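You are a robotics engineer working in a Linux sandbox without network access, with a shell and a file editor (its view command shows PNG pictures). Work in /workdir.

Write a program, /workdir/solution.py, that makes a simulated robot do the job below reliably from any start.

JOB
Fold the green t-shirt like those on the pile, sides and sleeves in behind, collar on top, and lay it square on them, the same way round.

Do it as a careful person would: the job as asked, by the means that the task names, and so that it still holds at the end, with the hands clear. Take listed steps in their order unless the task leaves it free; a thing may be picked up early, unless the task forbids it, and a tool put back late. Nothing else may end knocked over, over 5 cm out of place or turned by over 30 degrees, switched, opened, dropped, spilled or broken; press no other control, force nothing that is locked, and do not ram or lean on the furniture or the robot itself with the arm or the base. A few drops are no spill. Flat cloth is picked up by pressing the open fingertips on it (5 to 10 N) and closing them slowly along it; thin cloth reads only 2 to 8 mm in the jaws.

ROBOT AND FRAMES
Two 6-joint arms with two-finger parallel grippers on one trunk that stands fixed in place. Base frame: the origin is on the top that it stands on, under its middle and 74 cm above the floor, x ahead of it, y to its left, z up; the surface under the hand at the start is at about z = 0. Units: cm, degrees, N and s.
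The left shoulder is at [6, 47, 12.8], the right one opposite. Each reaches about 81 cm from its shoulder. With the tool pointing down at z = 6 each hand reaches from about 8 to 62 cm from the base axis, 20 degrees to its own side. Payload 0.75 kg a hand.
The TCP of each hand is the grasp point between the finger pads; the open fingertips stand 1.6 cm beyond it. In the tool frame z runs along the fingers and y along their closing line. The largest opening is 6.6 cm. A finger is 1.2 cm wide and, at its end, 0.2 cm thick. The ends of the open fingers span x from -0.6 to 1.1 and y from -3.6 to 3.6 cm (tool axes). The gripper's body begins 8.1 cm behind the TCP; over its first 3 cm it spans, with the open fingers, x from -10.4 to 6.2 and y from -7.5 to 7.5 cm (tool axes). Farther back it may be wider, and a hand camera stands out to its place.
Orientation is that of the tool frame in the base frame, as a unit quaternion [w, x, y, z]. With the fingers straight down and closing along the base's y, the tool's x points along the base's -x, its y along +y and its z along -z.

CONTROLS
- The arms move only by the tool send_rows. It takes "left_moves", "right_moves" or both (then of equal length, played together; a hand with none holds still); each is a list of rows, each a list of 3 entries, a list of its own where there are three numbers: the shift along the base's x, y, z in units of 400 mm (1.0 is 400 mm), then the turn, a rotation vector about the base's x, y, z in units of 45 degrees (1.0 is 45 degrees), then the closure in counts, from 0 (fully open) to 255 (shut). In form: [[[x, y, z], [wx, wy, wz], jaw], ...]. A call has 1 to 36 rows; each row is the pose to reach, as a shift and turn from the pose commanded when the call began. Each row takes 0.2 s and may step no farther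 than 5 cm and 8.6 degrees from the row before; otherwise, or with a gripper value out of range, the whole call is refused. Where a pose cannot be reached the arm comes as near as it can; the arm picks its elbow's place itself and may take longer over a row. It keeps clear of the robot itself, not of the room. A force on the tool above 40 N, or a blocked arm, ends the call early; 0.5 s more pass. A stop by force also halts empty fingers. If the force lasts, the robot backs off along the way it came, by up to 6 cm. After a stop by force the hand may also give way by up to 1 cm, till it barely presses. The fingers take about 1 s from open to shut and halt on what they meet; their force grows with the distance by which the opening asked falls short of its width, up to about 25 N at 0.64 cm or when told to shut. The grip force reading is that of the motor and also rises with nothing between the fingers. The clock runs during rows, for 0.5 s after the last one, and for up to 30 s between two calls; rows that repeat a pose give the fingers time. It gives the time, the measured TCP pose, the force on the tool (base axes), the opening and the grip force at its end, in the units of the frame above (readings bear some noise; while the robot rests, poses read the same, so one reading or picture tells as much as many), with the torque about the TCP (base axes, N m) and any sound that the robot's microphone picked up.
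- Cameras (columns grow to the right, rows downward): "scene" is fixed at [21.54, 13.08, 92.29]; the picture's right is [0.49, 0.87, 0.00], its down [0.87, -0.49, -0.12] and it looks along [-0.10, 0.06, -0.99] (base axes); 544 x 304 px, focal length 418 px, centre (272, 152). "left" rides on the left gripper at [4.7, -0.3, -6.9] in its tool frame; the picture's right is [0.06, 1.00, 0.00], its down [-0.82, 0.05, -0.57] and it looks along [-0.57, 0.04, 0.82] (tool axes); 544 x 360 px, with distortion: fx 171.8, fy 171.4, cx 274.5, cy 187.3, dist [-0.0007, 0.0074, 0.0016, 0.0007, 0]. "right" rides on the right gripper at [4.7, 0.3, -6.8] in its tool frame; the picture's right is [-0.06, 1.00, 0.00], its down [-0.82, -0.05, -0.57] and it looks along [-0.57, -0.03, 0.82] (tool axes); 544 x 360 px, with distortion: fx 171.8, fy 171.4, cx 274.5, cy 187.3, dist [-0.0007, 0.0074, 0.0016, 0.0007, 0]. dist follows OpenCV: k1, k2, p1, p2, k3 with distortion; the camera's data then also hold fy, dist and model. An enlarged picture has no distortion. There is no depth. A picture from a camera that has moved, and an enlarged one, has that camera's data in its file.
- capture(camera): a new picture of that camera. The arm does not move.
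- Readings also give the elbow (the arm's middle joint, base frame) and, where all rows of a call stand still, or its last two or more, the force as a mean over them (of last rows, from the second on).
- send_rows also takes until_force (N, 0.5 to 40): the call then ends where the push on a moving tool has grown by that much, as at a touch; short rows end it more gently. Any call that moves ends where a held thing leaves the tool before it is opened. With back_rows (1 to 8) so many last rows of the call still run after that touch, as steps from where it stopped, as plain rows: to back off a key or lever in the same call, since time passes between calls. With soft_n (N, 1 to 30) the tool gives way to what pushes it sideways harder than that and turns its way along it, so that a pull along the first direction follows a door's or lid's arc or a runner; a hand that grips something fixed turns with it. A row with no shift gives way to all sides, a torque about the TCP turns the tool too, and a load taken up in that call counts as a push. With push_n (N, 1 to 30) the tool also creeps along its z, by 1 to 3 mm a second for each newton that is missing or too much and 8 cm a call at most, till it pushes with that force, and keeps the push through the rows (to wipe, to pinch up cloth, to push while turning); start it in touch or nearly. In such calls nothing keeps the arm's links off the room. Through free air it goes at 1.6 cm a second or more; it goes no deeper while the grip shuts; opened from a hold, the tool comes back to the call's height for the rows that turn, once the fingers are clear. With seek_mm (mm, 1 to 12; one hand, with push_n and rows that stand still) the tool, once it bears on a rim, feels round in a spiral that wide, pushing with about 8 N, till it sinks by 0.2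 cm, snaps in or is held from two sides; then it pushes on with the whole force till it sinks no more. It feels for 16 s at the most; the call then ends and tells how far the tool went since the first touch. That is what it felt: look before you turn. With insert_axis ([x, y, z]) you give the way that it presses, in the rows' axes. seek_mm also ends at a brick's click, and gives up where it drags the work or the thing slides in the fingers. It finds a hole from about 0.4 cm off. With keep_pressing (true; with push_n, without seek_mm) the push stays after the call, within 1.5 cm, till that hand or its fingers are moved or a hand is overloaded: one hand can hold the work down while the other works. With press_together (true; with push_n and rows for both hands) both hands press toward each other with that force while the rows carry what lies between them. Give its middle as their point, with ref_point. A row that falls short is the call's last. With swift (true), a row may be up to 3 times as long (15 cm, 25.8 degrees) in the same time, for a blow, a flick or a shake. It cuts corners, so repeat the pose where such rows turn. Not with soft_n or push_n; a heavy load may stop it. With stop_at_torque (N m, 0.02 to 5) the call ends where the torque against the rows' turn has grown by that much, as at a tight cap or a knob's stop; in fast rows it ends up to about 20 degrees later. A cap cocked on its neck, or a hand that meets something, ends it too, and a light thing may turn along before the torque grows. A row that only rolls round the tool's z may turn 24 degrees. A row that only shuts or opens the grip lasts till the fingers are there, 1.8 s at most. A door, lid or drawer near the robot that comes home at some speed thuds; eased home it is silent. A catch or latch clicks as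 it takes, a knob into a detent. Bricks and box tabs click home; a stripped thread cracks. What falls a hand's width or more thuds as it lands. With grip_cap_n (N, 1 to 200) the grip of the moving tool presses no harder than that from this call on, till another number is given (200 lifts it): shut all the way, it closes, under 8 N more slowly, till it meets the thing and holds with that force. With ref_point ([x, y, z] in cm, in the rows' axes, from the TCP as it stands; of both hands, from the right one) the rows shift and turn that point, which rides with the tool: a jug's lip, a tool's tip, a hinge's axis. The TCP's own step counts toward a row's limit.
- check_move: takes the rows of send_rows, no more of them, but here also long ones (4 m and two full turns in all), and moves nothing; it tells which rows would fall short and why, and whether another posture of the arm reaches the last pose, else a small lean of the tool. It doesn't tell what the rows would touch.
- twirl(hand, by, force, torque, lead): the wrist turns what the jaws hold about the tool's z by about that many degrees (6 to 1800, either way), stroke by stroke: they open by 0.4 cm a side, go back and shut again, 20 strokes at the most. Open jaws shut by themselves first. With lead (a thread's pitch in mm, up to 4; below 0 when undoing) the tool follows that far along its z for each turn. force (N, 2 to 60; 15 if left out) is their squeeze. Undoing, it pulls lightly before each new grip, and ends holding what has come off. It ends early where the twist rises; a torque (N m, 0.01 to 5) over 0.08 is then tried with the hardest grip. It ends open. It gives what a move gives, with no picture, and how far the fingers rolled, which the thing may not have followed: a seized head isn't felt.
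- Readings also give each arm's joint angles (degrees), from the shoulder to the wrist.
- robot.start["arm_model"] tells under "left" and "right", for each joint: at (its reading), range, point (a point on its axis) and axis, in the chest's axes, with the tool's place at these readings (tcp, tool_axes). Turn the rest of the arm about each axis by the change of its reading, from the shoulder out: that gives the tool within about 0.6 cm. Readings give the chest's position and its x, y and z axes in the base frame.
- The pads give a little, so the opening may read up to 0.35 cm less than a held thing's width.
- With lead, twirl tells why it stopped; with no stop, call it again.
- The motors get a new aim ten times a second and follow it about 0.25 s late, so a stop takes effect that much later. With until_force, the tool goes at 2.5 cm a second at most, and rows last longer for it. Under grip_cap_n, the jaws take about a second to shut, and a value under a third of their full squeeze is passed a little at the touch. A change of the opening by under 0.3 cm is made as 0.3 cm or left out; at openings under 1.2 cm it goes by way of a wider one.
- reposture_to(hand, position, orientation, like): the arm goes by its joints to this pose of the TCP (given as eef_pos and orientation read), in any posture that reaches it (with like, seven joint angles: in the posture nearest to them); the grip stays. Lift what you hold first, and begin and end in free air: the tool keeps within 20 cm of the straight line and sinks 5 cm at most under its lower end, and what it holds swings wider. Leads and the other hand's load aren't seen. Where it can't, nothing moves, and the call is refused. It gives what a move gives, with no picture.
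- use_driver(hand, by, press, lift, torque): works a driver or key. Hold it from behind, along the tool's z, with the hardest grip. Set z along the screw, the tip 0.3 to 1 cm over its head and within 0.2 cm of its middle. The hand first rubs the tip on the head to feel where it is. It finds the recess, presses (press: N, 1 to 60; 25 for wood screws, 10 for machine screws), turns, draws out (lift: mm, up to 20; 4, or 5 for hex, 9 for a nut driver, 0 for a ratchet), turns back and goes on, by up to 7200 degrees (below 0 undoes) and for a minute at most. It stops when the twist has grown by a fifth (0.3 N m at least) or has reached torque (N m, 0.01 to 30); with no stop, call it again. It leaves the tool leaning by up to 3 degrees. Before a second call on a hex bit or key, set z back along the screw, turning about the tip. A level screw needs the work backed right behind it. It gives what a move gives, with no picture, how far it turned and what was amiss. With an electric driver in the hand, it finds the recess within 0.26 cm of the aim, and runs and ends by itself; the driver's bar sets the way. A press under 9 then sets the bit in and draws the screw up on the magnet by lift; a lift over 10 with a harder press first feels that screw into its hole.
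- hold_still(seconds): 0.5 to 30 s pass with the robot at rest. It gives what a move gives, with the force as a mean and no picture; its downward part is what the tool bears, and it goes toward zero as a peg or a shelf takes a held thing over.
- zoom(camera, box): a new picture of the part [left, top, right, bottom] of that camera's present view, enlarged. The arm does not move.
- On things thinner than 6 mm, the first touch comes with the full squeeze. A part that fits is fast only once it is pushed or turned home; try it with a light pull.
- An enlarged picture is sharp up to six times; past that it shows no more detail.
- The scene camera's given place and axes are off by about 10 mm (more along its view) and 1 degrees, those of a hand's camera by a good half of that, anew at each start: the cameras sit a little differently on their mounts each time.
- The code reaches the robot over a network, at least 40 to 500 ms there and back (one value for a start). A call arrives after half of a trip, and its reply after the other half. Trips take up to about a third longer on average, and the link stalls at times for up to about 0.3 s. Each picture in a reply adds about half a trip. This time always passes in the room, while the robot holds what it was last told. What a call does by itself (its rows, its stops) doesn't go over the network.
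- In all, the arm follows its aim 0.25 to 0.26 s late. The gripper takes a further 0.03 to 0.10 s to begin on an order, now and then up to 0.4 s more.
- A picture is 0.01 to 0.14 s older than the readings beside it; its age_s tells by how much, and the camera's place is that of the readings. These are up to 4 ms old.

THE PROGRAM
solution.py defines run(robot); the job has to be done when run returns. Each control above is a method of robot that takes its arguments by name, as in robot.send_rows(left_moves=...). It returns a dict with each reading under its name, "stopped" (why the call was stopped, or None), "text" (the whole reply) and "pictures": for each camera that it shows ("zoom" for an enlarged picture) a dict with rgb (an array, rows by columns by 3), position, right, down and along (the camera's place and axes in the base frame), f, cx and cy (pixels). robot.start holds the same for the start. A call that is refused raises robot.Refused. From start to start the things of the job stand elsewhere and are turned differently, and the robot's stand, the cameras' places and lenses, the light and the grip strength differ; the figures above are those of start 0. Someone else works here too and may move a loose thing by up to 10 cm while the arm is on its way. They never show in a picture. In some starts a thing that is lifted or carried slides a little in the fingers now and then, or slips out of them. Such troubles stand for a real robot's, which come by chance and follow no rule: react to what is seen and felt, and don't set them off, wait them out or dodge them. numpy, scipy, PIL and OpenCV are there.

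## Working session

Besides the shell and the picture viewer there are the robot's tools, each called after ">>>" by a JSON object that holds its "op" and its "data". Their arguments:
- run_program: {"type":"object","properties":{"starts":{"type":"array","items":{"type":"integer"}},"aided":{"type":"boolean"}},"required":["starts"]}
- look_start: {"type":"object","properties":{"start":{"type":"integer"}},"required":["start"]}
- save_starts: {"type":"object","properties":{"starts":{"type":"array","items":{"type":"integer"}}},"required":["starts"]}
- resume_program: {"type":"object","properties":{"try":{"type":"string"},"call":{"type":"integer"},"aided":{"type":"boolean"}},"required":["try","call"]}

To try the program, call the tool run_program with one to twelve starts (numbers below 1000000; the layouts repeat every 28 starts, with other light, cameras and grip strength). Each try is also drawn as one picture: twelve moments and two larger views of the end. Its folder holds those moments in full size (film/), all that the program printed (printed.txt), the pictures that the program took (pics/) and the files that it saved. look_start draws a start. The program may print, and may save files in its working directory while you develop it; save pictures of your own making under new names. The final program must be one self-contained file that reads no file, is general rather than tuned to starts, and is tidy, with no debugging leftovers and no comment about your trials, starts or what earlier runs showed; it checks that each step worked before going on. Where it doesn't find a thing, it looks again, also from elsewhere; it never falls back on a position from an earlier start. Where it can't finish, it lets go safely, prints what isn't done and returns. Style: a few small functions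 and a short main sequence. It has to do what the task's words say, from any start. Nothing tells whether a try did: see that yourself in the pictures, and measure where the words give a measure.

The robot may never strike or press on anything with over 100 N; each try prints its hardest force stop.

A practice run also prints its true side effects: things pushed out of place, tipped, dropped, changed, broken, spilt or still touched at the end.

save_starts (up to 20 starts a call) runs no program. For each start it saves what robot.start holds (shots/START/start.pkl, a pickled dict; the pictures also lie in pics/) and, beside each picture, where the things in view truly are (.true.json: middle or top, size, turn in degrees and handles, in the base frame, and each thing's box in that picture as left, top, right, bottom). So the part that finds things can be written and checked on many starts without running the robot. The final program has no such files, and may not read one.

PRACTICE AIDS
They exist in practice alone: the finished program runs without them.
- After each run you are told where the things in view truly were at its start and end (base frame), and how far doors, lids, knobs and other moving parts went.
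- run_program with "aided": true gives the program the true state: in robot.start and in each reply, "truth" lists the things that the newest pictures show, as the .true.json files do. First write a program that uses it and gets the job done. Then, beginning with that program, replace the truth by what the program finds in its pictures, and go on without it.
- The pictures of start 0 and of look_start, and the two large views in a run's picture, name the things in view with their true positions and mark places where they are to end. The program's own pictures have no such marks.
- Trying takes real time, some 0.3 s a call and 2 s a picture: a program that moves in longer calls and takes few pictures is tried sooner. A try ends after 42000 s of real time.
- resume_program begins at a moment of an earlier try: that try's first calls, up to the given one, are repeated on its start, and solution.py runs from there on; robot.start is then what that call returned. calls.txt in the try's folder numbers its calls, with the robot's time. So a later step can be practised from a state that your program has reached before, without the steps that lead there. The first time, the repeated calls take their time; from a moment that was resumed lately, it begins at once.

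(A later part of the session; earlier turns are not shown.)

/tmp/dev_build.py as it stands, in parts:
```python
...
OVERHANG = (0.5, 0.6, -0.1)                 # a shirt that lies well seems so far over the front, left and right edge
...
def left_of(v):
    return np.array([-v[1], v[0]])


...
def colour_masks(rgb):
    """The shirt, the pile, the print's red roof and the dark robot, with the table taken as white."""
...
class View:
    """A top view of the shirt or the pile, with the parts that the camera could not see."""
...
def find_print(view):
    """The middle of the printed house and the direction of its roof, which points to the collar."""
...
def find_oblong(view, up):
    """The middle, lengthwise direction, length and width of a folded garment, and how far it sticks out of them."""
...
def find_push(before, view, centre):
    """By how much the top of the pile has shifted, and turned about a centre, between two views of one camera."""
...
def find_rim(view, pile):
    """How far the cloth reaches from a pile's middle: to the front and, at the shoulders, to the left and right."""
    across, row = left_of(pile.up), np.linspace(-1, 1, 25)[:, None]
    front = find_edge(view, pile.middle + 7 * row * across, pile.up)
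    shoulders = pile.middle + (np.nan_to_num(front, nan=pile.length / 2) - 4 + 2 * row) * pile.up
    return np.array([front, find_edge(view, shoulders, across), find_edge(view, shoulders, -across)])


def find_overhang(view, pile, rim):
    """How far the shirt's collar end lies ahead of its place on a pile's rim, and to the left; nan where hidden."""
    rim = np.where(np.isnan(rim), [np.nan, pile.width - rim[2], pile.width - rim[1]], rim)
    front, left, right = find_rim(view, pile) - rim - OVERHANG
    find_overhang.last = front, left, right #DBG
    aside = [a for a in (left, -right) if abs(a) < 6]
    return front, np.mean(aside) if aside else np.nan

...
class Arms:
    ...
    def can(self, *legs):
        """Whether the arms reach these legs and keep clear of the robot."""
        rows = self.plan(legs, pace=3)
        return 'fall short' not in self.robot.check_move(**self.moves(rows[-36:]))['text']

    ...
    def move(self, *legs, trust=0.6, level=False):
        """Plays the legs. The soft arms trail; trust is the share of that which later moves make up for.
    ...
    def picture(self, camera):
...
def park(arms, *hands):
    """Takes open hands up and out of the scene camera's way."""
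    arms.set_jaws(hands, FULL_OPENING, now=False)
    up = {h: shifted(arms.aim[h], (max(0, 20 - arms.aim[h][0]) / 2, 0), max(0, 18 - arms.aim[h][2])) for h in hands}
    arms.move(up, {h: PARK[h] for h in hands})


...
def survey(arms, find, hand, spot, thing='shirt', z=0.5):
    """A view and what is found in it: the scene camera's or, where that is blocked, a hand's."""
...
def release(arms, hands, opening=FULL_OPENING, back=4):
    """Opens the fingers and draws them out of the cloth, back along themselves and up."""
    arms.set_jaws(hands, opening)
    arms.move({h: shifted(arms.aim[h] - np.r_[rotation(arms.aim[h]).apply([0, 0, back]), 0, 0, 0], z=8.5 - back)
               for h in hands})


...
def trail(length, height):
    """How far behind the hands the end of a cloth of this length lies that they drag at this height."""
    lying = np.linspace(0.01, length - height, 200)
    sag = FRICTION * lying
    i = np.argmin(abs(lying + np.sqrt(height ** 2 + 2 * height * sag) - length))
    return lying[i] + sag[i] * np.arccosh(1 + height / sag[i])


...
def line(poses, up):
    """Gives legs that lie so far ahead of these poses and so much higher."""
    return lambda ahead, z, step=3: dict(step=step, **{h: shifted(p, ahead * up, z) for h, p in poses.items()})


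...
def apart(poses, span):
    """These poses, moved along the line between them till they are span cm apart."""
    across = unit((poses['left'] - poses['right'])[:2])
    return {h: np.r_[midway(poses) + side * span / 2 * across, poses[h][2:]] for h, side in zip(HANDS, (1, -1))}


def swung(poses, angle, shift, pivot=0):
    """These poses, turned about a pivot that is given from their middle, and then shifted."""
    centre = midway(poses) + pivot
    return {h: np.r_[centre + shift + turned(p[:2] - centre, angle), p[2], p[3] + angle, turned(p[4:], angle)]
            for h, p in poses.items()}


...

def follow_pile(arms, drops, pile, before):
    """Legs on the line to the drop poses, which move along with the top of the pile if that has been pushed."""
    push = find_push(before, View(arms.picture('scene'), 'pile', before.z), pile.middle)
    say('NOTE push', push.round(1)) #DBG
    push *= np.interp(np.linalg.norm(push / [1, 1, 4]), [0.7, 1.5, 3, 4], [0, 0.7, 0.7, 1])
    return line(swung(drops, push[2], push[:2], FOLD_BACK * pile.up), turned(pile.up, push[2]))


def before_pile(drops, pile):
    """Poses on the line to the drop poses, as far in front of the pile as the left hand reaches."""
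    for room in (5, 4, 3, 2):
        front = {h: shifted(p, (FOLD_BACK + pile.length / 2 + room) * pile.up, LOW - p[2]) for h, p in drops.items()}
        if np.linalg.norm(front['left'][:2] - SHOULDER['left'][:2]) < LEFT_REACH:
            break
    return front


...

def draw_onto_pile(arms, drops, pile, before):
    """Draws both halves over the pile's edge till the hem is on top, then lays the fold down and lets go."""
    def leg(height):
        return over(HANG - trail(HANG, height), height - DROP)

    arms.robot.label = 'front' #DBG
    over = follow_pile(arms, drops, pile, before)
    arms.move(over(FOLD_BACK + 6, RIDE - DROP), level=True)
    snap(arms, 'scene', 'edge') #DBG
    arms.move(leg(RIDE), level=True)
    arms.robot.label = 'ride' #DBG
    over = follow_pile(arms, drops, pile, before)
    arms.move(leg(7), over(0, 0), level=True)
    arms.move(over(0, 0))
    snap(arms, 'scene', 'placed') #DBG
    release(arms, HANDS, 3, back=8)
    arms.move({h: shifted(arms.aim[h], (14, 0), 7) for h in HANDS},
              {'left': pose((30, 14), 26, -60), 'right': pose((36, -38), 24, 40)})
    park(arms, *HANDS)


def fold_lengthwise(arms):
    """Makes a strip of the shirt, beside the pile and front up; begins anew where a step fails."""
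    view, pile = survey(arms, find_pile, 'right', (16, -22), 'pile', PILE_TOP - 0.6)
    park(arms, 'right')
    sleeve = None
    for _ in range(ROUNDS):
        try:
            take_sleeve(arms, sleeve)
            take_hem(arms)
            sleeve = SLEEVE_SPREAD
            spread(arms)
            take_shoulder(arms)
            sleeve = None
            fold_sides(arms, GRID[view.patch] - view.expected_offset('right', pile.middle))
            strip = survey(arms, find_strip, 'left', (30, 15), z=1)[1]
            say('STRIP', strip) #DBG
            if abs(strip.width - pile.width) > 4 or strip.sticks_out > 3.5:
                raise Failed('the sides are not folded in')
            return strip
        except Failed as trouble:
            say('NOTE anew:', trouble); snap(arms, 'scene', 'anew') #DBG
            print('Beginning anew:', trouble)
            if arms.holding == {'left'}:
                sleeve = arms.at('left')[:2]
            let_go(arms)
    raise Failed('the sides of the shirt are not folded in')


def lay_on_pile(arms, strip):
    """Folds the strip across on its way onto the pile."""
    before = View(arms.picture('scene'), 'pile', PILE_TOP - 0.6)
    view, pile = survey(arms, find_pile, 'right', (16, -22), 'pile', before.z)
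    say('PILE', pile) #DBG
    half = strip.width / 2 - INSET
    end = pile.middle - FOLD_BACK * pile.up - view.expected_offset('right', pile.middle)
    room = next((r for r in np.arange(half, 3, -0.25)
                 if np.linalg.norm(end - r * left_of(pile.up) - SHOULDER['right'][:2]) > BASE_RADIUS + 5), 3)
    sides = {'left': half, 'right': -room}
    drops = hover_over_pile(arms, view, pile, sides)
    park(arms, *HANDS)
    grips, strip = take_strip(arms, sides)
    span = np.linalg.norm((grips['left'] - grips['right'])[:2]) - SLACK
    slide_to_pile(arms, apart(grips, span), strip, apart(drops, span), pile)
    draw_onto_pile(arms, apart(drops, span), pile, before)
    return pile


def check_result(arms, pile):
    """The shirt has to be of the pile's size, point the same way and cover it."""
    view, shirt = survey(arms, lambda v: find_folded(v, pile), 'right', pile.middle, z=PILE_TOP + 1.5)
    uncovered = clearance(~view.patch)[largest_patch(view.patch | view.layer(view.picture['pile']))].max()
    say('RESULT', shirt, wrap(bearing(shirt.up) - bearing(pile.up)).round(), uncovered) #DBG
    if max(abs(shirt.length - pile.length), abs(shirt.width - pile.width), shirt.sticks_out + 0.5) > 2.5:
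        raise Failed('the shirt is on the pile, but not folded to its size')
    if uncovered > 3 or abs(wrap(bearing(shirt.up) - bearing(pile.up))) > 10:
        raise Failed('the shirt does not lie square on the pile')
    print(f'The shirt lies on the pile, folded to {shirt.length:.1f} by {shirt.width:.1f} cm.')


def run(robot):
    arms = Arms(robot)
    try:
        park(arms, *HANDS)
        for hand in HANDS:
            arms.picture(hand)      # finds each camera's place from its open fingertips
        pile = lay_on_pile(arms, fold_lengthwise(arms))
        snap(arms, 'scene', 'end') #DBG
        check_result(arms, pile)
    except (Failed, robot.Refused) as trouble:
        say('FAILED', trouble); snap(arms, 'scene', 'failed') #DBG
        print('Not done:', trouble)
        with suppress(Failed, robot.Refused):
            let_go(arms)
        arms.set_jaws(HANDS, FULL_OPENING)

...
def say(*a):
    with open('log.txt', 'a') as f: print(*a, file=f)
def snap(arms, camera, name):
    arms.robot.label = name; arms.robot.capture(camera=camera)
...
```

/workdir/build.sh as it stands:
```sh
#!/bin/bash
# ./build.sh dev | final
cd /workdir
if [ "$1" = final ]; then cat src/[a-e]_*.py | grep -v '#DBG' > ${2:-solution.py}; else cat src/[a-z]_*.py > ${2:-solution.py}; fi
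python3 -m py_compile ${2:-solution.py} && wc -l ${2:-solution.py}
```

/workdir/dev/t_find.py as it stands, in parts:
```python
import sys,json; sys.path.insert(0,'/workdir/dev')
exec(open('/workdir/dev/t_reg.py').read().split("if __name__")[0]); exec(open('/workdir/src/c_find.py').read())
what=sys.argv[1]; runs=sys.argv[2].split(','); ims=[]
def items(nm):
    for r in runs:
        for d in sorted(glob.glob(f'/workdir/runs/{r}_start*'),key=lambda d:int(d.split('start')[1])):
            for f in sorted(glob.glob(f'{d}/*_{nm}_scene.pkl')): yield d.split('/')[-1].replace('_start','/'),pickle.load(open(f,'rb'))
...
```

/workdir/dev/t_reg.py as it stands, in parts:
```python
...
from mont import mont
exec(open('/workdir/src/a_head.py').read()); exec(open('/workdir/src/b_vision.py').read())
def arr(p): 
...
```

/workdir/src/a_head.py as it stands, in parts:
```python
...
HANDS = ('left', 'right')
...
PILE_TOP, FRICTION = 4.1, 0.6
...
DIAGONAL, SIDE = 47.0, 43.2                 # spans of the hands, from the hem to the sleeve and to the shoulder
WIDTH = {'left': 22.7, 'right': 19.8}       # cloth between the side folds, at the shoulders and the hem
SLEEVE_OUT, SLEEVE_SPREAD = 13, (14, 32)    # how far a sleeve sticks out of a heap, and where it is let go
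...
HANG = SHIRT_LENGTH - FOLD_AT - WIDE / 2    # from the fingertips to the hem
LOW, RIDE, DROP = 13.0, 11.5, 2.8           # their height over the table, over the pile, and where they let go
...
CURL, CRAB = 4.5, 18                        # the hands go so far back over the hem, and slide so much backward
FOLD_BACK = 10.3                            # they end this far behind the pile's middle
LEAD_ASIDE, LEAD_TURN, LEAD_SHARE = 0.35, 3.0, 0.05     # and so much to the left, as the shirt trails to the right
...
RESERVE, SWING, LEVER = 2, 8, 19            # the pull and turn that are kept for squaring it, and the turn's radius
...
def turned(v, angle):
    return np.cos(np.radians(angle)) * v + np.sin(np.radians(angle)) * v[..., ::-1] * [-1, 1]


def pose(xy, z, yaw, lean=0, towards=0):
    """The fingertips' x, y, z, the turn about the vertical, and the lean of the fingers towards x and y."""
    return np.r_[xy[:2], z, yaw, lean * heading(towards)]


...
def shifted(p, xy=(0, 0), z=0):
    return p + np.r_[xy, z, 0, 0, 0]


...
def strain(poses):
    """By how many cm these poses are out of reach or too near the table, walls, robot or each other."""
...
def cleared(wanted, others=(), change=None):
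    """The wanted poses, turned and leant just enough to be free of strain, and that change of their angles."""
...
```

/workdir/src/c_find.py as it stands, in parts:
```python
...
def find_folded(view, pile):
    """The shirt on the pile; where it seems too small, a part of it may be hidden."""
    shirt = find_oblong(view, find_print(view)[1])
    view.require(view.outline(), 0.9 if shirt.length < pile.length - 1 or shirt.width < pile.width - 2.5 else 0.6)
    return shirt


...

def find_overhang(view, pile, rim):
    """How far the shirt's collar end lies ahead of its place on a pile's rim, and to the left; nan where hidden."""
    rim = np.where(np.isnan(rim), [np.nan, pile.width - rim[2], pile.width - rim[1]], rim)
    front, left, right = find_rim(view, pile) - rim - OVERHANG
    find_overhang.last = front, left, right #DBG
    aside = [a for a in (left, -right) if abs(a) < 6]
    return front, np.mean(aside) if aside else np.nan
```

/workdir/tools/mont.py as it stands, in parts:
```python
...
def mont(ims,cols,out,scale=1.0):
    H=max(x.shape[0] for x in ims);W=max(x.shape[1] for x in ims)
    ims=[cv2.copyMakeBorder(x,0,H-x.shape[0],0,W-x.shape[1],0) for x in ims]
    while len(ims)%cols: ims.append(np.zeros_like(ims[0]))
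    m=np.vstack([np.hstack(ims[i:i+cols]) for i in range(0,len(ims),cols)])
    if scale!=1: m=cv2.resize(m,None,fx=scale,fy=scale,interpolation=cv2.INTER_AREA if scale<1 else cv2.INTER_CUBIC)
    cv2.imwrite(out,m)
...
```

```bash
cd /workdir; cat > /tmp/p2.py <<'E'
import sys,glob,json,cv2,numpy as np,importlib.util
spec=importlib.util.spec_from_file_location('s','/tmp/dev_build.py'); S=importlib.util.module_from_spec(spec); spec.loader.exec_module(S)
def load(f):
    p={k:(np.array(v,float) if isinstance(v,list) else v) for k,v in json.load(open(f)).items()}
    p['rgb']=cv2.imread(f[:-4]+'png')[...,::-1].copy(); p.update(S.colour_masks(p['rgb'])); return p
for r in sorted(glob.glob('/workdir/runs/02[346]_start*')):
    fs=sorted(glob.glob(r+'/pics/*_scene.json')); n=[int(f.split('/')[-1][:3]) for f in fs]
    # before = middle of three consecutive scene pictures
    k=[i for i in range(1,len(n)-1) if n[i+1]==n[i]+1 and i<len(n)-4]
    if not k: print(r,n); continue
    k=k[-1]; before=S.View(load(fs[k]),'pile',3.5)
    try: pile=S.find_oblong(before,S.find_print(before)[1])
    except Exception as e: print(r[14:],'no pile'); continue
    out=[]
    for f in fs[-3:-1]:
        S.find_push.last=None
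        push=S.find_push(before,S.View(load(f),'pile',3.5),pile.middle)
        out.append('%5.1f %5.1f %4.0f'%(push[:2]@pile.up,push[:2]@S.left_of(pile.up),push[2])+' '+str(np.round(S.find_push.last or 0,1)))
    f,a=S.find_overhang(S.View(load(fs[-1]),'shirt',4.5),pile,S.find_rim(before,pile))
    print(r[14:],'L%2d'%(int(r.split('start')[-1])%28),'end front %4.1f aside %4.1f L %4.1f R %4.1f |'%(f,a,*S.find_overhang.last[1:]),' | '.join(out))
E
python3 /tmp/p2.py 2>&1 | grep -v Warn
```

```text
023_start282 L 2 end front  0.2 aside  0.8 L  1.4 R -0.1 |   0.0   0.0    0 [89.  1.  1.] |  -0.0  -0.0   -0 [34.5  1.   1. ]
023_start283 L 3 end front -2.0 aside  1.1 L  1.1 R  nan |  -0.0  -0.0   -0 [79.  1.  1.] |   0.0  -0.1   -0 [20.5  1.   1. ]
023_start285 L 5 end front -1.0 aside -1.4 L -1.1 R  1.6 |  -0.0  -0.0    0 [95.  1.  1.] |   0.0   0.0    0 0
023_start287 L 7 end front  0.2 aside -1.4 L -1.4 R  1.4 |  -0.0   0.0   -0 [74.5  1.   1. ] |  -0.0  -0.0   -0 [50.2  1.   1. ]
023_start289 L 9 end front  1.0 aside  1.3 L  1.6 R -0.9 |   0.0  -0.0   -0 [102.   1.   1.] |  -0.0   0.0    0 [48.5  1.   1. ]
023_start292 L12 end front  0.5 aside -0.5 L -0.1 R  0.8 |  -0.0  -0.0   -0 [101.   1.   1.] |  -0.0   0.0    0 [37.  1.  1.]
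023_start293 L13 end front -0.2 aside  0.2 L  0.4 R  0.1 |   0.0   0.0   -0 [101.8   1.    1. ] |   0.0  -0.0   -0 [38.5  1.   1. ]
023_start294 L14 end front  0.5 aside  0.0 L  0.4 R  0.3 |   0.0   0.0    0 [95.2  1.   1. ] |  -0.0  -0.0    0 [52.  1.  1.]
023_start296 L16 end front  1.8 aside  0.9 L  0.9 R -0.9 |   0.0  -0.0    0 [96.  1.  1.] |  -0.0  -0.0    0 [44.  1.  1.]
023_start298 L18 end front -0.5 aside -0.3 L -0.3 R  nan |   0.0   0.0    0 [67.  1.  1.] |  -0.1  -0.0   -0 [28.2  1.   1. ]
023_start304 L24 end front  0.5 aside -0.6 L -0.6 R  0.6 |  -0.0   0.0    0 [79.2  1.   1. ] |  -0.0  -0.0   -0 [44.8  1.   1. ]
023_start305 L25 end front -2.1 aside  1.0 L  0.9 R -1.2 |   0.0   0.0    0 [38.  1.  1.] |   0.0   0.0    0 0
024_start308 L 0 end front  2.5 aside  0.2 L  0.4 R  0.1 |   0.0  -0.0   -0 [93.8  1.   1. ] |  -0.0   0.0    0 [60.2  1.   1. ]
024_start309 L 1 end front -0.5 aside  1.6 L  1.9 R -1.4 |   0.0   0.0    0 [80.8  1.   1. ] |  -0.0  -0.0   -0 [50.   0.9  0.9]
/workdir/runs/024_start312 [0, 4, 6, 22, 30, 39, 47, 55, 62, 80, 87, 94, 101, 108]
024_start314 L 6 end front  2.0 aside  0.7 L  0.7 R  nan |   0.0   0.0    0 [78.5  1.   1. ] |  -0.0   0.0    0 [51.8  1.   1. ]
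024_start316 L 8 end front  0.0 aside -0.8 L -0.8 R  0.8 |   0.0  -0.0    0 [86.  1.  1.] |   0.0   0.0    0 [44.8  1.   1. ]
024_start318 L10 end front -0.2 aside -0.5 L  0.2 R  1.1 |  -0.0  -0.0   -0 [97.5  1.   1. ] |  -0.0   0.0   -0 [51.8  1.   1. ]
024_start319 L11 end front -0.2 aside -1.2 L -0.3 R  2.1 |   0.0  -0.0    0 [98.2  1.   1. ] |  -0.0  -0.0   -0 [58.2  1.   1. ]
024_start325 L17 end front -0.8 aside  0.5 L  1.1 R  0.1 |   0.0  -0.0    0 [85.5  1.   1. ] |  -0.0   0.0    0 [44.  1.  1.]
024_start329 L21 end front  0.0 aside  0.8 L  1.4 R -0.1 |  -0.0  -0.0   -0 [90.  1.  1.] |  -0.0   0.0    0 [39.  1.  1.]
024_start330 L22 end front  0.8 aside -0.8 L -0.8 R  0.7 |   0.0   0.0    0 [86.8  1.   1. ] |  -0.0   0.0   -0 [53.  1.  1.]
024_start331 L23 end front  0.5 aside -1.5 L -1.4 R  1.6 |   0.0   0.0    0 [86.2  1.   1. ] |   0.0   0.0    0 [33.5  1.   1. ]
024_start335 L27 end front  0.5 aside -1.2 L -0.6 R  1.9 |   0.0   0.0    0 [89.  1.  1.] |  -0.0   0.0    0 [50.2  1.   1. ]
026_start336 L 0 end front  0.8 aside -0.8 L -0.8 R  0.8 |   0.0  -0.0    0 [101.2   1.    1. ] |  -0.0  -0.0    0 [50.2  1.   1. ]
026_start337 L 1 end front  0.0 aside  3.1 L  3.4 R -2.9 |   0.0   0.0   -0 [54.8  1.   1. ] |   0.0   0.0    0 0
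026_start340 L 4 end front -0.5 aside  0.4 L  0.4 R  nan |   0.0   0.0   -0 [88.2  1.   1. ] |   0.0   0.0    0 [48.  1.  1.]
026_start342 L 6 end front -0.8 aside -2.7 L -2.6 R  2.9 |   0.0  -0.0   -0 [98.  1.  1.] |  -0.0   0.0    0 [53.2  1.   1. ]
026_start345 L 9 end front  1.8 aside -1.0 L  0.4 R  2.4 |   0.0  -0.0   -0 [89.2  1.   1. ] |  -0.0  -0.0    0 [48.8  1.   1. ]
026_start350 L14 end front -0.8 aside -1.2 L  0.7 R  3.1 |   0.0  -0.0    0 [88.2  1.   1. ] |  -0.0  -0.0   -0 [53.5  1.   1. ]
026_start351 L15 end front -2.8 aside -0.7 L -0.8 R  0.6 |   0.0  -0.0    0 [82.2  1.   1. ] |  -0.0  -0.0   -0 [48.  1.  1.]
026_start353 L17 end front  0.0 aside -0.7 L -0.1 R  1.4 |  -0.0  -0.0    0 [88.2  1.   1. ] |  -0.0  -0.0   -0 [50.5  1.   1. ]
026_start355 L19 end front  0.5 aside -0.7 L -0.3 R  1.1 |  -0.0   0.0   -0 [96.8  1.   1. ] |   0.0   0.0    0 [35.  1.  1.]
026_start356 L20 end front  0.0 aside -1.2 L -1.4 R  1.1 |   0.0  -0.0   -0 [92.8  1.   1. ] |  -0.4  -0.0    1 [49.8  1.   0.8]
026_start358 L22 end front -0.2 aside -0.3 L  0.7 R  1.2 |   0.0  -0.0   -0 [92.8  1.   1. ] |  -0.0  -0.0   -0 [48.  1.  1.]
026_start362 no pile
```

```bash
cd /workdir; python3 - <<'E'
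p='src/e_steps.py'; s=open(p).read()
a=s.index('def follow_pile('); b=s.index('def before_pile(')
s=s[:a]+'''def follow_pile(arms, drops, pile, before):
    """The drop poses and the pile, moved along with the pile's top if that has been pushed."""
    push = find_push(before, View(arms.picture('scene'), 'pile', before.z), pile.middle)
    say('NOTE push', push.round(1)) #DBG
    push *= np.interp(np.linalg.norm(push / [1, 1, 4]), [0.7, 1.5, 3, 4], [0, 0.7, 0.7, 1])
    return (swung(drops, push[2], push[:2], FOLD_BACK * pile.up),
            pile._replace(middle=pile.middle + push[:2], up=turned(pile.up, push[2])))


'''+s[b:]
a=s.index('def draw_onto_pile('); b=s.index('def fold_lengthwise(')
s=s[:a]+'''def draw_onto_pile(arms, drops, pile, before):
    """Draws both halves over the pile's edge till the hem is on top, and lowers the fold; returns as follow_pile."""
    def leg(height, ahead=None):
        return line(ends, top.up)(ahead or RESERVE + HANG - trail(HANG, height), height - DROP)

    arms.robot.label = 'front' #DBG
    ends, top = follow_pile(arms, drops, pile, before)
    arms.move(leg(RIDE, FOLD_BACK + 6), level=True)
    snap(arms, 'scene', 'edge') #DBG
    arms.move(leg(RIDE), level=True)
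    arms.robot.label = 'ride' #DBG
    ends, top = follow_pile(arms, drops, pile, before)
    arms.move(leg(7), leg(DROP + 1, RESERVE + 0.3), level=True)
    return ends, top


def steered(arms, drops, pile, ahead, z, angle):
    """A leg so far ahead of the drop poses, above them and turned, or as much of that as the arms have room for."""
    for share in (1, 0.6, 0.3, 0):
        poses = swung(drops, share * angle, max(ahead, share * ahead) * pile.up, -4 * pile.up)
        poses = {h: shifted(p, z=z) for h, p in poses.items()}
        if strain(cleared(poses)[0]).max() < 0.8 and arms.can(poses):
            break
    say('NOTE steered', share, strain(cleared(poses)[0]).max().round(2)) #DBG
    return poses


def square_up(arms, drops, pile, rim):
    """Draws the shirt home in two short pulls, turning the hands so that its collar end swings over the pile's."""
    ahead, angle = RESERVE + 0.3, 0
    for share, gain, z in (0.55, 0.7, 0.5), (1, 0.55, 0):
        front, aside = find_overhang(View(arms.picture('scene'), z=PILE_TOP + 0.4), pile, rim)
        front, aside = np.nan_to_num(front, nan=ahead), np.nan_to_num(aside)
        goal = np.clip(0.6 * (ahead - front) - np.clip(abs(aside) - 1.5, 0, 1), -1.6, 1.6)
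        ahead += share * min(goal - ahead, 0)
        angle = np.clip(angle - gain * np.degrees(aside / LEVER), -SWING, SWING)
        say('NOTE square', front, aside, ahead, angle) #DBG
        leg = steered(arms, drops, pile, ahead, z, angle)
        arms.move(leg, level=True)
    arms.move(leg)
    snap(arms, 'scene', 'placed') #DBG


def withdraw(arms):
    """Lets go of the fold and takes the hands away, high over the pile."""
    release(arms, HANDS, 3, back=8)
    arms.move({h: shifted(arms.aim[h], (14, 0), 7) for h in HANDS},
              {'left': pose((30, 14), 26, -60), 'right': pose((36, -38), 24, 40)})
    park(arms, *HANDS)


'''+s[b:]
s=s.replace('''    draw_onto_pile(arms, apart(drops, span), pile, before)
    return pile
''','''    drops, top = draw_onto_pile(arms, apart(drops, span), pile, before)
    square_up(arms, drops, top, find_rim(before, pile))
    withdraw(arms)
    return pile
''')
open(p,'w').write(s)
p='src/a_head.py'; s=open(p).read()
s=s.replace("'left': 22.7,","'left': 22.2,").replace("FOLD_BACK = 10.3 ","FOLD_BACK = 10.2 ")
open(p,'w').write(s)
E
./build.sh dev /tmp/dev_build.py; cd dev; (python3 dry.py 1,3,6,7,14,22 > /tmp/dry_a.txt 2>&1; cat /tmp/dry_a.txt)
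```

```text
1165 /tmp/dev_build.py
Not done: the print on the shirt does not show
1 sim time 141 rows 439 calls 56 cpu 7.4
NOTE span 37.3
DROPS {'left': [0.5, -18.4, 6.9, -86.7, -19.2, -39.6], 'right': [4.6, -33.0, 6.9, 95.4, -23.8, -3.0]} {'left': 8.2, 'right': np.float64(-6.949999999999999)} 0.0
NOTE shift 0.0 1.11
NOTE facing 8.0 16.0
NOTE push [-0.  0. -0.]
NOTE push [-0.  0. -0.]
NOTE square 2.3 0.0 1.035 0.0
NOTE steered 1 0.05
NOTE square 1.035 0.0 0.0 0.0
NOTE steered 1 0.0
FAILED the print on the shirt does not show
Not done: the print on the shirt does not show
3 sim time 140 rows 426 calls 57 cpu 7.0
NOTE span 37.3
DROPS {'left': [11.6, -16.8, 6.9, -101.6, -9.6, -36.8], 'right': [11.7, -32.5, 6.9, 80.4, -22.0, -0.2]} {'left': 8.2, 'right': np.float64(-7.449999999999999)} 0.0
NOTE shift -0.0 0.71
NOTE facing 18.0 0.0
NOTE push [-0. -0.  0.]
NOTE push [-0. -0.  0.]
NOTE square 2.3 0.0 1.035 0.0
NOTE steered 1 0.0
NOTE square 1.035 0.0 0.0 0.0
NOTE steered 1 0.0
FAILED the print on the shirt does not show
Not done: the print on the shirt does not show
6 sim time 143 rows 436 calls 59 cpu 7.7
NOTE span 37.3
DROPS {'left': [16.8, -16.8, 6.9, -117.2, -19.1, -32.8], 'right': [12.5, -32.6, 6.9, 64.8, -21.2, 5.8]} {'left': 8.2, 'right': np.float64(-8.2)} 0.0
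NOTE shift 0.0 0.37
NOTE facing 19.0 -15.0
NOTE push [-0. -0.  0.]
NOTE push [-0. -0.  0.]
NOTE square 2.3 0.0 1.035 0.0
NOTE steered 1 0.0
NOTE square 1.035 0.0 0.0 0.0
NOTE steered 1 0.0
FAILED the print on the shirt does not show
Not done: the print on the shirt does not show
7 sim time 144 rows 440 calls 60 cpu 7.9
NOTE span 37.3
DROPS {'left': [14.7, -15.4, 6.9, -127.1, -24.5, -29.1], 'right': [7.7, -30.3, 6.9, 54.9, -19.9, 9.3]} {'left': 8.2, 'right': np.float64(-8.2)} 0.0
NOTE shift 0.0 0.35
NOTE facing 17.0 -25.0
NOTE push [-0.  0.  0.]
NOTE push [-0.  0.  0.]
NOTE square 2.3 0.0 1.035 0.0
NOTE steered 1 0.0
NOTE square 1.035 0.0 0.0 0.0
NOTE steered 1 0.0
FAILED the print on the shirt does not show
Not done: the print on the shirt does not show
14 sim time 144 rows 436 calls 60 cpu 7.9
NOTE span 37.3
DROPS {'left': [21.2, -8.0, 6.9, -130.8, -26.3, -27.4], 'right': [13.3, -22.4, 6.9, 51.2, -19.3, 10.6]} {'left': 8.2, 'right': np.float64(-8.2)} 0.0
NOTE shift -0.0 0.35
NOTE facing 13.0 -29.0
NOTE push [-0. -0. -0.]
NOTE push [-0. -0. -0.]
NOTE square 2.3 0.0 1.035 0.0
NOTE steered 1 0.0
NOTE square 1.035 0.0 0.0 0.0
NOTE steered 1 0.0
FAILED the print on the shirt does not show
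Not done: the print on the shirt does not show
22 sim time 142 rows 438 calls 57 cpu 8.3
NOTE span 37.3
DROPS {'left': [0.8, -16.3, 6.9, -101.3, -17.6, -37.6], 'right': [1.0, -32.7, 6.9, 80.7, -22.5, -1.1]} {'left': 8.2, 'right': np.float64(-8.2)} 0.0
NOTE shift -0.0 0.64
NOTE facing 9.0 1.0
NOTE push [-0.  0. -0.]
NOTE push [-0.  0. -0.]
NOTE square 2.3 0.0 1.035 0.0
NOTE steered 1 0.01
NOTE square 1.035 0.0 0.0 0.0
NOTE steered 1 0.0
FAILED the print on the shirt does not show
```

```bash
cd /workdir/dev; sed 's#/tmp/dry#/tmp/dryB#g' dry.py > /tmp/dryB.py; sed 's#/tmp/dry#/tmp/dryC#g' dry.py > /tmp/dryC.py; nproc
(python3 /tmp/dryB.py 1,3,7,22,24,25 "{'find_overhang':lambda *a:(4.0,3.0)}" 2>&1 | grep -E "sim time|square|steered|    " > /tmp/b.txt) &
(python3 /tmp/dryC.py 1,3,7,22,24,25 "{'find_overhang':lambda *a:(4.0,-3.0)}" 2>&1 | grep -E "sim time|square|steered|    " > /tmp/c.txt) ; wait; cat /tmp/b.txt; echo; cat /tmp/c.txt
```

```text
2
1 sim time 142 rows 440 calls 56 cpu 8.2
NOTE square 4.0 3.0 0.1549999999999998 -6.332691419866993
NOTE steered 1 0.03
NOTE square 4.0 3.0 -1.6 -8.0
NOTE steered 1 0.05
3 sim time 140 rows 427 calls 57 cpu 5.1
NOTE square 4.0 3.0 0.1549999999999998 -6.332691419866993
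NOTE steered 1 0.0
NOTE square 4.0 3.0 -1.6 -8.0
NOTE steered 1 0.0
7 sim time 145 rows 442 calls 60 cpu 5.2
NOTE square 4.0 3.0 0.1549999999999998 -6.332691419866993
NOTE steered 1 0.0
NOTE square 4.0 3.0 -1.6 -8.0
NOTE steered 1 0.0
22 sim time 145 rows 454 calls 57 cpu 7.7
NOTE square 4.0 3.0 0.1549999999999998 -6.332691419866993
NOTE steered 1 0.05
NOTE square 4.0 3.0 -1.6 -8.0
NOTE steered 1 0.01
24 sim time 140 rows 428 calls 57 cpu 7.7
NOTE square 4.0 3.0 0.1549999999999998 -6.332691419866993
NOTE steered 1 0.0
NOTE square 4.0 3.0 -1.6 -8.0
NOTE steered 1 0.01
25 sim time 145 rows 457 calls 56 cpu 9.2
NOTE square 4.0 3.0 0.1549999999999998 -6.332691419866993
NOTE steered 1 0.03
NOTE square 4.0 3.0 -1.6 -8.0
NOTE steered 1 0.04

1 sim time 143 rows 444 calls 57 cpu 8.4
NOTE square 4.0 -3.0 0.1549999999999998 6.332691419866993
NOTE steered 1 0.0
NOTE square 4.0 -3.0 -1.6 8.0
NOTE steered 1 0.0
3 sim time 140 rows 429 calls 57 cpu 4.8
NOTE square 4.0 -3.0 0.1549999999999998 6.332691419866993
NOTE steered 1 0.0
NOTE square 4.0 -3.0 -1.6 8.0
NOTE steered 1 0.0
7 sim time 144 rows 439 calls 60 cpu 5.2
NOTE square 4.0 -3.0 0.1549999999999998 6.332691419866993
NOTE steered 1 0.0
NOTE square 4.0 -3.0 -1.6 8.0
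NOTE steered 1 0.0
22 sim time 145 rows 455 calls 57 cpu 8.0
NOTE square 4.0 -3.0 0.1549999999999998 6.332691419866993
NOTE steered 1 0.0
NOTE square 4.0 -3.0 -1.6 8.0
NOTE steered 1 0.0
24 sim time 141 rows 434 calls 57 cpu 8.2
NOTE square 4.0 -3.0 0.1549999999999998 6.332691419866993
NOTE steered 1 0.03
NOTE square 4.0 -3.0 -1.6 8.0
NOTE steered 1 0.0
25 sim time 147 rows 463 calls 57 cpu 9.0
NOTE square 4.0 -3.0 0.1549999999999998 6.332691419866993
NOTE steered 1 0.0
NOTE square 4.0 -3.0 -1.6 8.0
NOTE steered 1 0.0
```

```bash
cd /workdir; python3 - <<'E'
p='src/e_steps.py'; s=open(p).read()
s=s.replace('''    """Folds the strip across on its way onto the pile."""''','''    """Folds the strip across on its way onto the pile; returns the pile and its rim."""''')
s=s.replace('''    drops, top = draw_onto_pile(arms, apart(drops, span), pile, before)
    square_up(arms, drops, top, find_rim(before, pile))
    withdraw(arms)
    return pile
''','''    rim = find_rim(before, pile)
    drops, pile = draw_onto_pile(arms, apart(drops, span), pile, before)
    square_up(arms, drops, pile, rim)
    withdraw(arms)
    return pile, rim
''')
s=s.replace("def check_result(arms, pile):","def check_result(arms, pile, rim):")
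s=s.replace('''    view, shirt = survey(arms, lambda v: find_folded(v, pile), 'right', pile.middle, z=PILE_TOP + 1.5)
''','''    overhang = np.nan_to_num(find_overhang(arms.picture('scene'), pile, rim))
    view, shirt = survey(arms, lambda v: find_folded(v, pile), 'right', pile.middle, z=PILE_TOP + 1.5)
''')
s=s.replace("    if uncovered > 3 or abs(","    if uncovered > 3 or abs(overhang).max() > 2.5 or abs(")
s=s.replace('''        pile = lay_on_pile(arms, fold_lengthwise(arms))''','''        pile, rim = lay_on_pile(arms, fold_lengthwise(arms))''').replace("check_result(arms, pile)\n","check_result(arms, pile, rim)\n")
s=s.replace("find_overhang(View(arms.picture('scene'), z=PILE_TOP + 0.4), pile, rim)","find_overhang(arms.picture('scene'), pile, rim)")
open(p,'w').write(s)
p='src/c_find.py'; s=open(p).read()
s=s.replace("def find_overhang(view, pile, rim):","def find_overhang(picture, pile, rim):")
s=s.replace("find_rim(view, pile) - rim - OVERHANG","find_rim(View(picture, z=PILE_TOP + 0.4), pile) - rim - OVERHANG")
open(p,'w').write(s)
E
./build.sh dev /tmp/dev_build.py; ls runs/026_start362/pics | grep png | tr '\n' ' '; cat runs/026_start362/printed.txt; python3 - <<'E'
import sys,cv2,glob; sys.path.insert(0,'/workdir/tools')
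from mont import mont
r='/workdir/runs/026_start362/pics/'
fs=sorted(glob.glob(r+'*_scene.png'))
ims=[cv2.imread(f) for f in [r+'066_right.png',r+'118_right.png',fs[-4],fs[-1]]]
ims=[cv2.copyMakeBorder(i,0,360-i.shape[0],0,0,0) for i in ims]
mont(ims,2,'/workdir/view/s362.png')
E
```

```text
1167 /tmp/dev_build.py
000_left.png 000_right.png 000_scene.png 002_left.png 003_right.png 004_scene.png 006_right.png 009_scene.png 012_left.png 016_left.png 026_scene.png 029_right.png 033_right.png 043_scene.png 046_left.png 050_left.png 062_scene.png 063_scene.png 064_scene.png 066_right.png 070_left.png 071_right.png 075_scene.png 079_left.png 080_right.png 085_left.png 086_right.png 103_scene.png 107_scene.png 116_scene.png 118_right.png The shirt lies on the pile, folded to 23.9 by 21.6 cm.
```

View /workdir/view/s362.png

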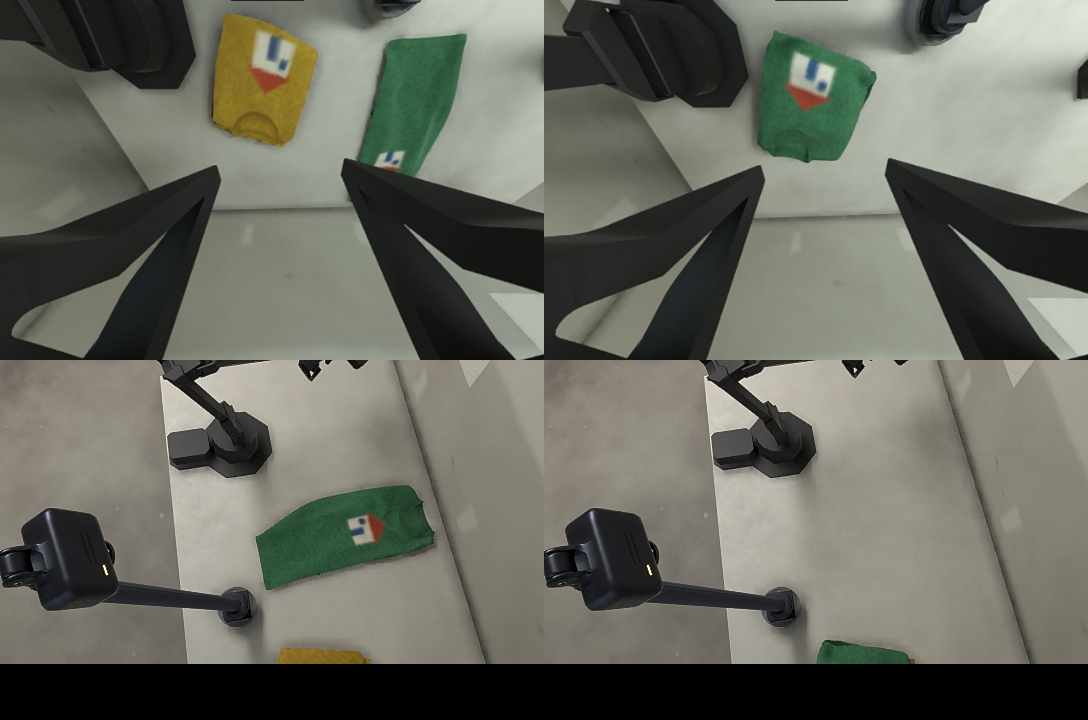

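```bash
cd /workdir; (cd dev; python3 dry.py 2,26 2>&1 | tail -24); ./build.sh final; awk 'length>120' solution.py | wc -l; python3 -m pyflakes solution.py 2>/dev/null; grep -n "say(\|snap(\|DBG\|\.last\|label" solution.py; rm -rf src_026; cp -r src src_026; cp solution.py src_026/final.py
```

```text
NOTE span 37.3
DROPS {'left': [8.2, -15.4, 6.9, -91.4, -2.9, -37.9], 'right': [11.2, -31.3, 6.9, 90.6, -21.6, -4.0]} {'left': 8.2, 'right': np.float64(-7.949999999999999)} 0.0
NOTE shift 0.0 0.61
NOTE facing 18.0 11.0
NOTE push [-0. -0. -0.]
NOTE push [-0. -0. -0.]
NOTE square 2.3 0.0 1.035 0.0
NOTE steered 1 0.0
NOTE square 1.035 0.0 0.0 0.0
NOTE steered 1 0.0
FAILED the print on the shirt does not show
Not done: the print on the shirt does not show
26 sim time 143 rows 434 calls 59 cpu 7.9
NOTE span 37.3
DROPS {'left': [19.3, -13.3, 6.9, -117.8, -19.5, -32.6], 'right': [14.9, -29.1, 6.9, 64.2, -21.2, 6.0]} {'left': 8.2, 'right': np.float64(-8.2)} 0.0
NOTE shift -0.0 0.35
NOTE facing 20.0 -16.0
NOTE push [ 0. -0. -0.]
NOTE push [ 0. -0. -0.]
NOTE square 2.3 0.0 1.035 0.0
NOTE steered 1 0.0
NOTE square 1.035 0.0 0.0 0.0
NOTE steered 1 0.0
FAILED the print on the shirt does not show
1078 solution.py
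0
214:        count, labels = cv2.connectedComponents(
218:        rows, columns = np.nonzero(labels == np.bincount(labels[-12:].ravel(), minlength=count)[1:].argmax() + 1)
```

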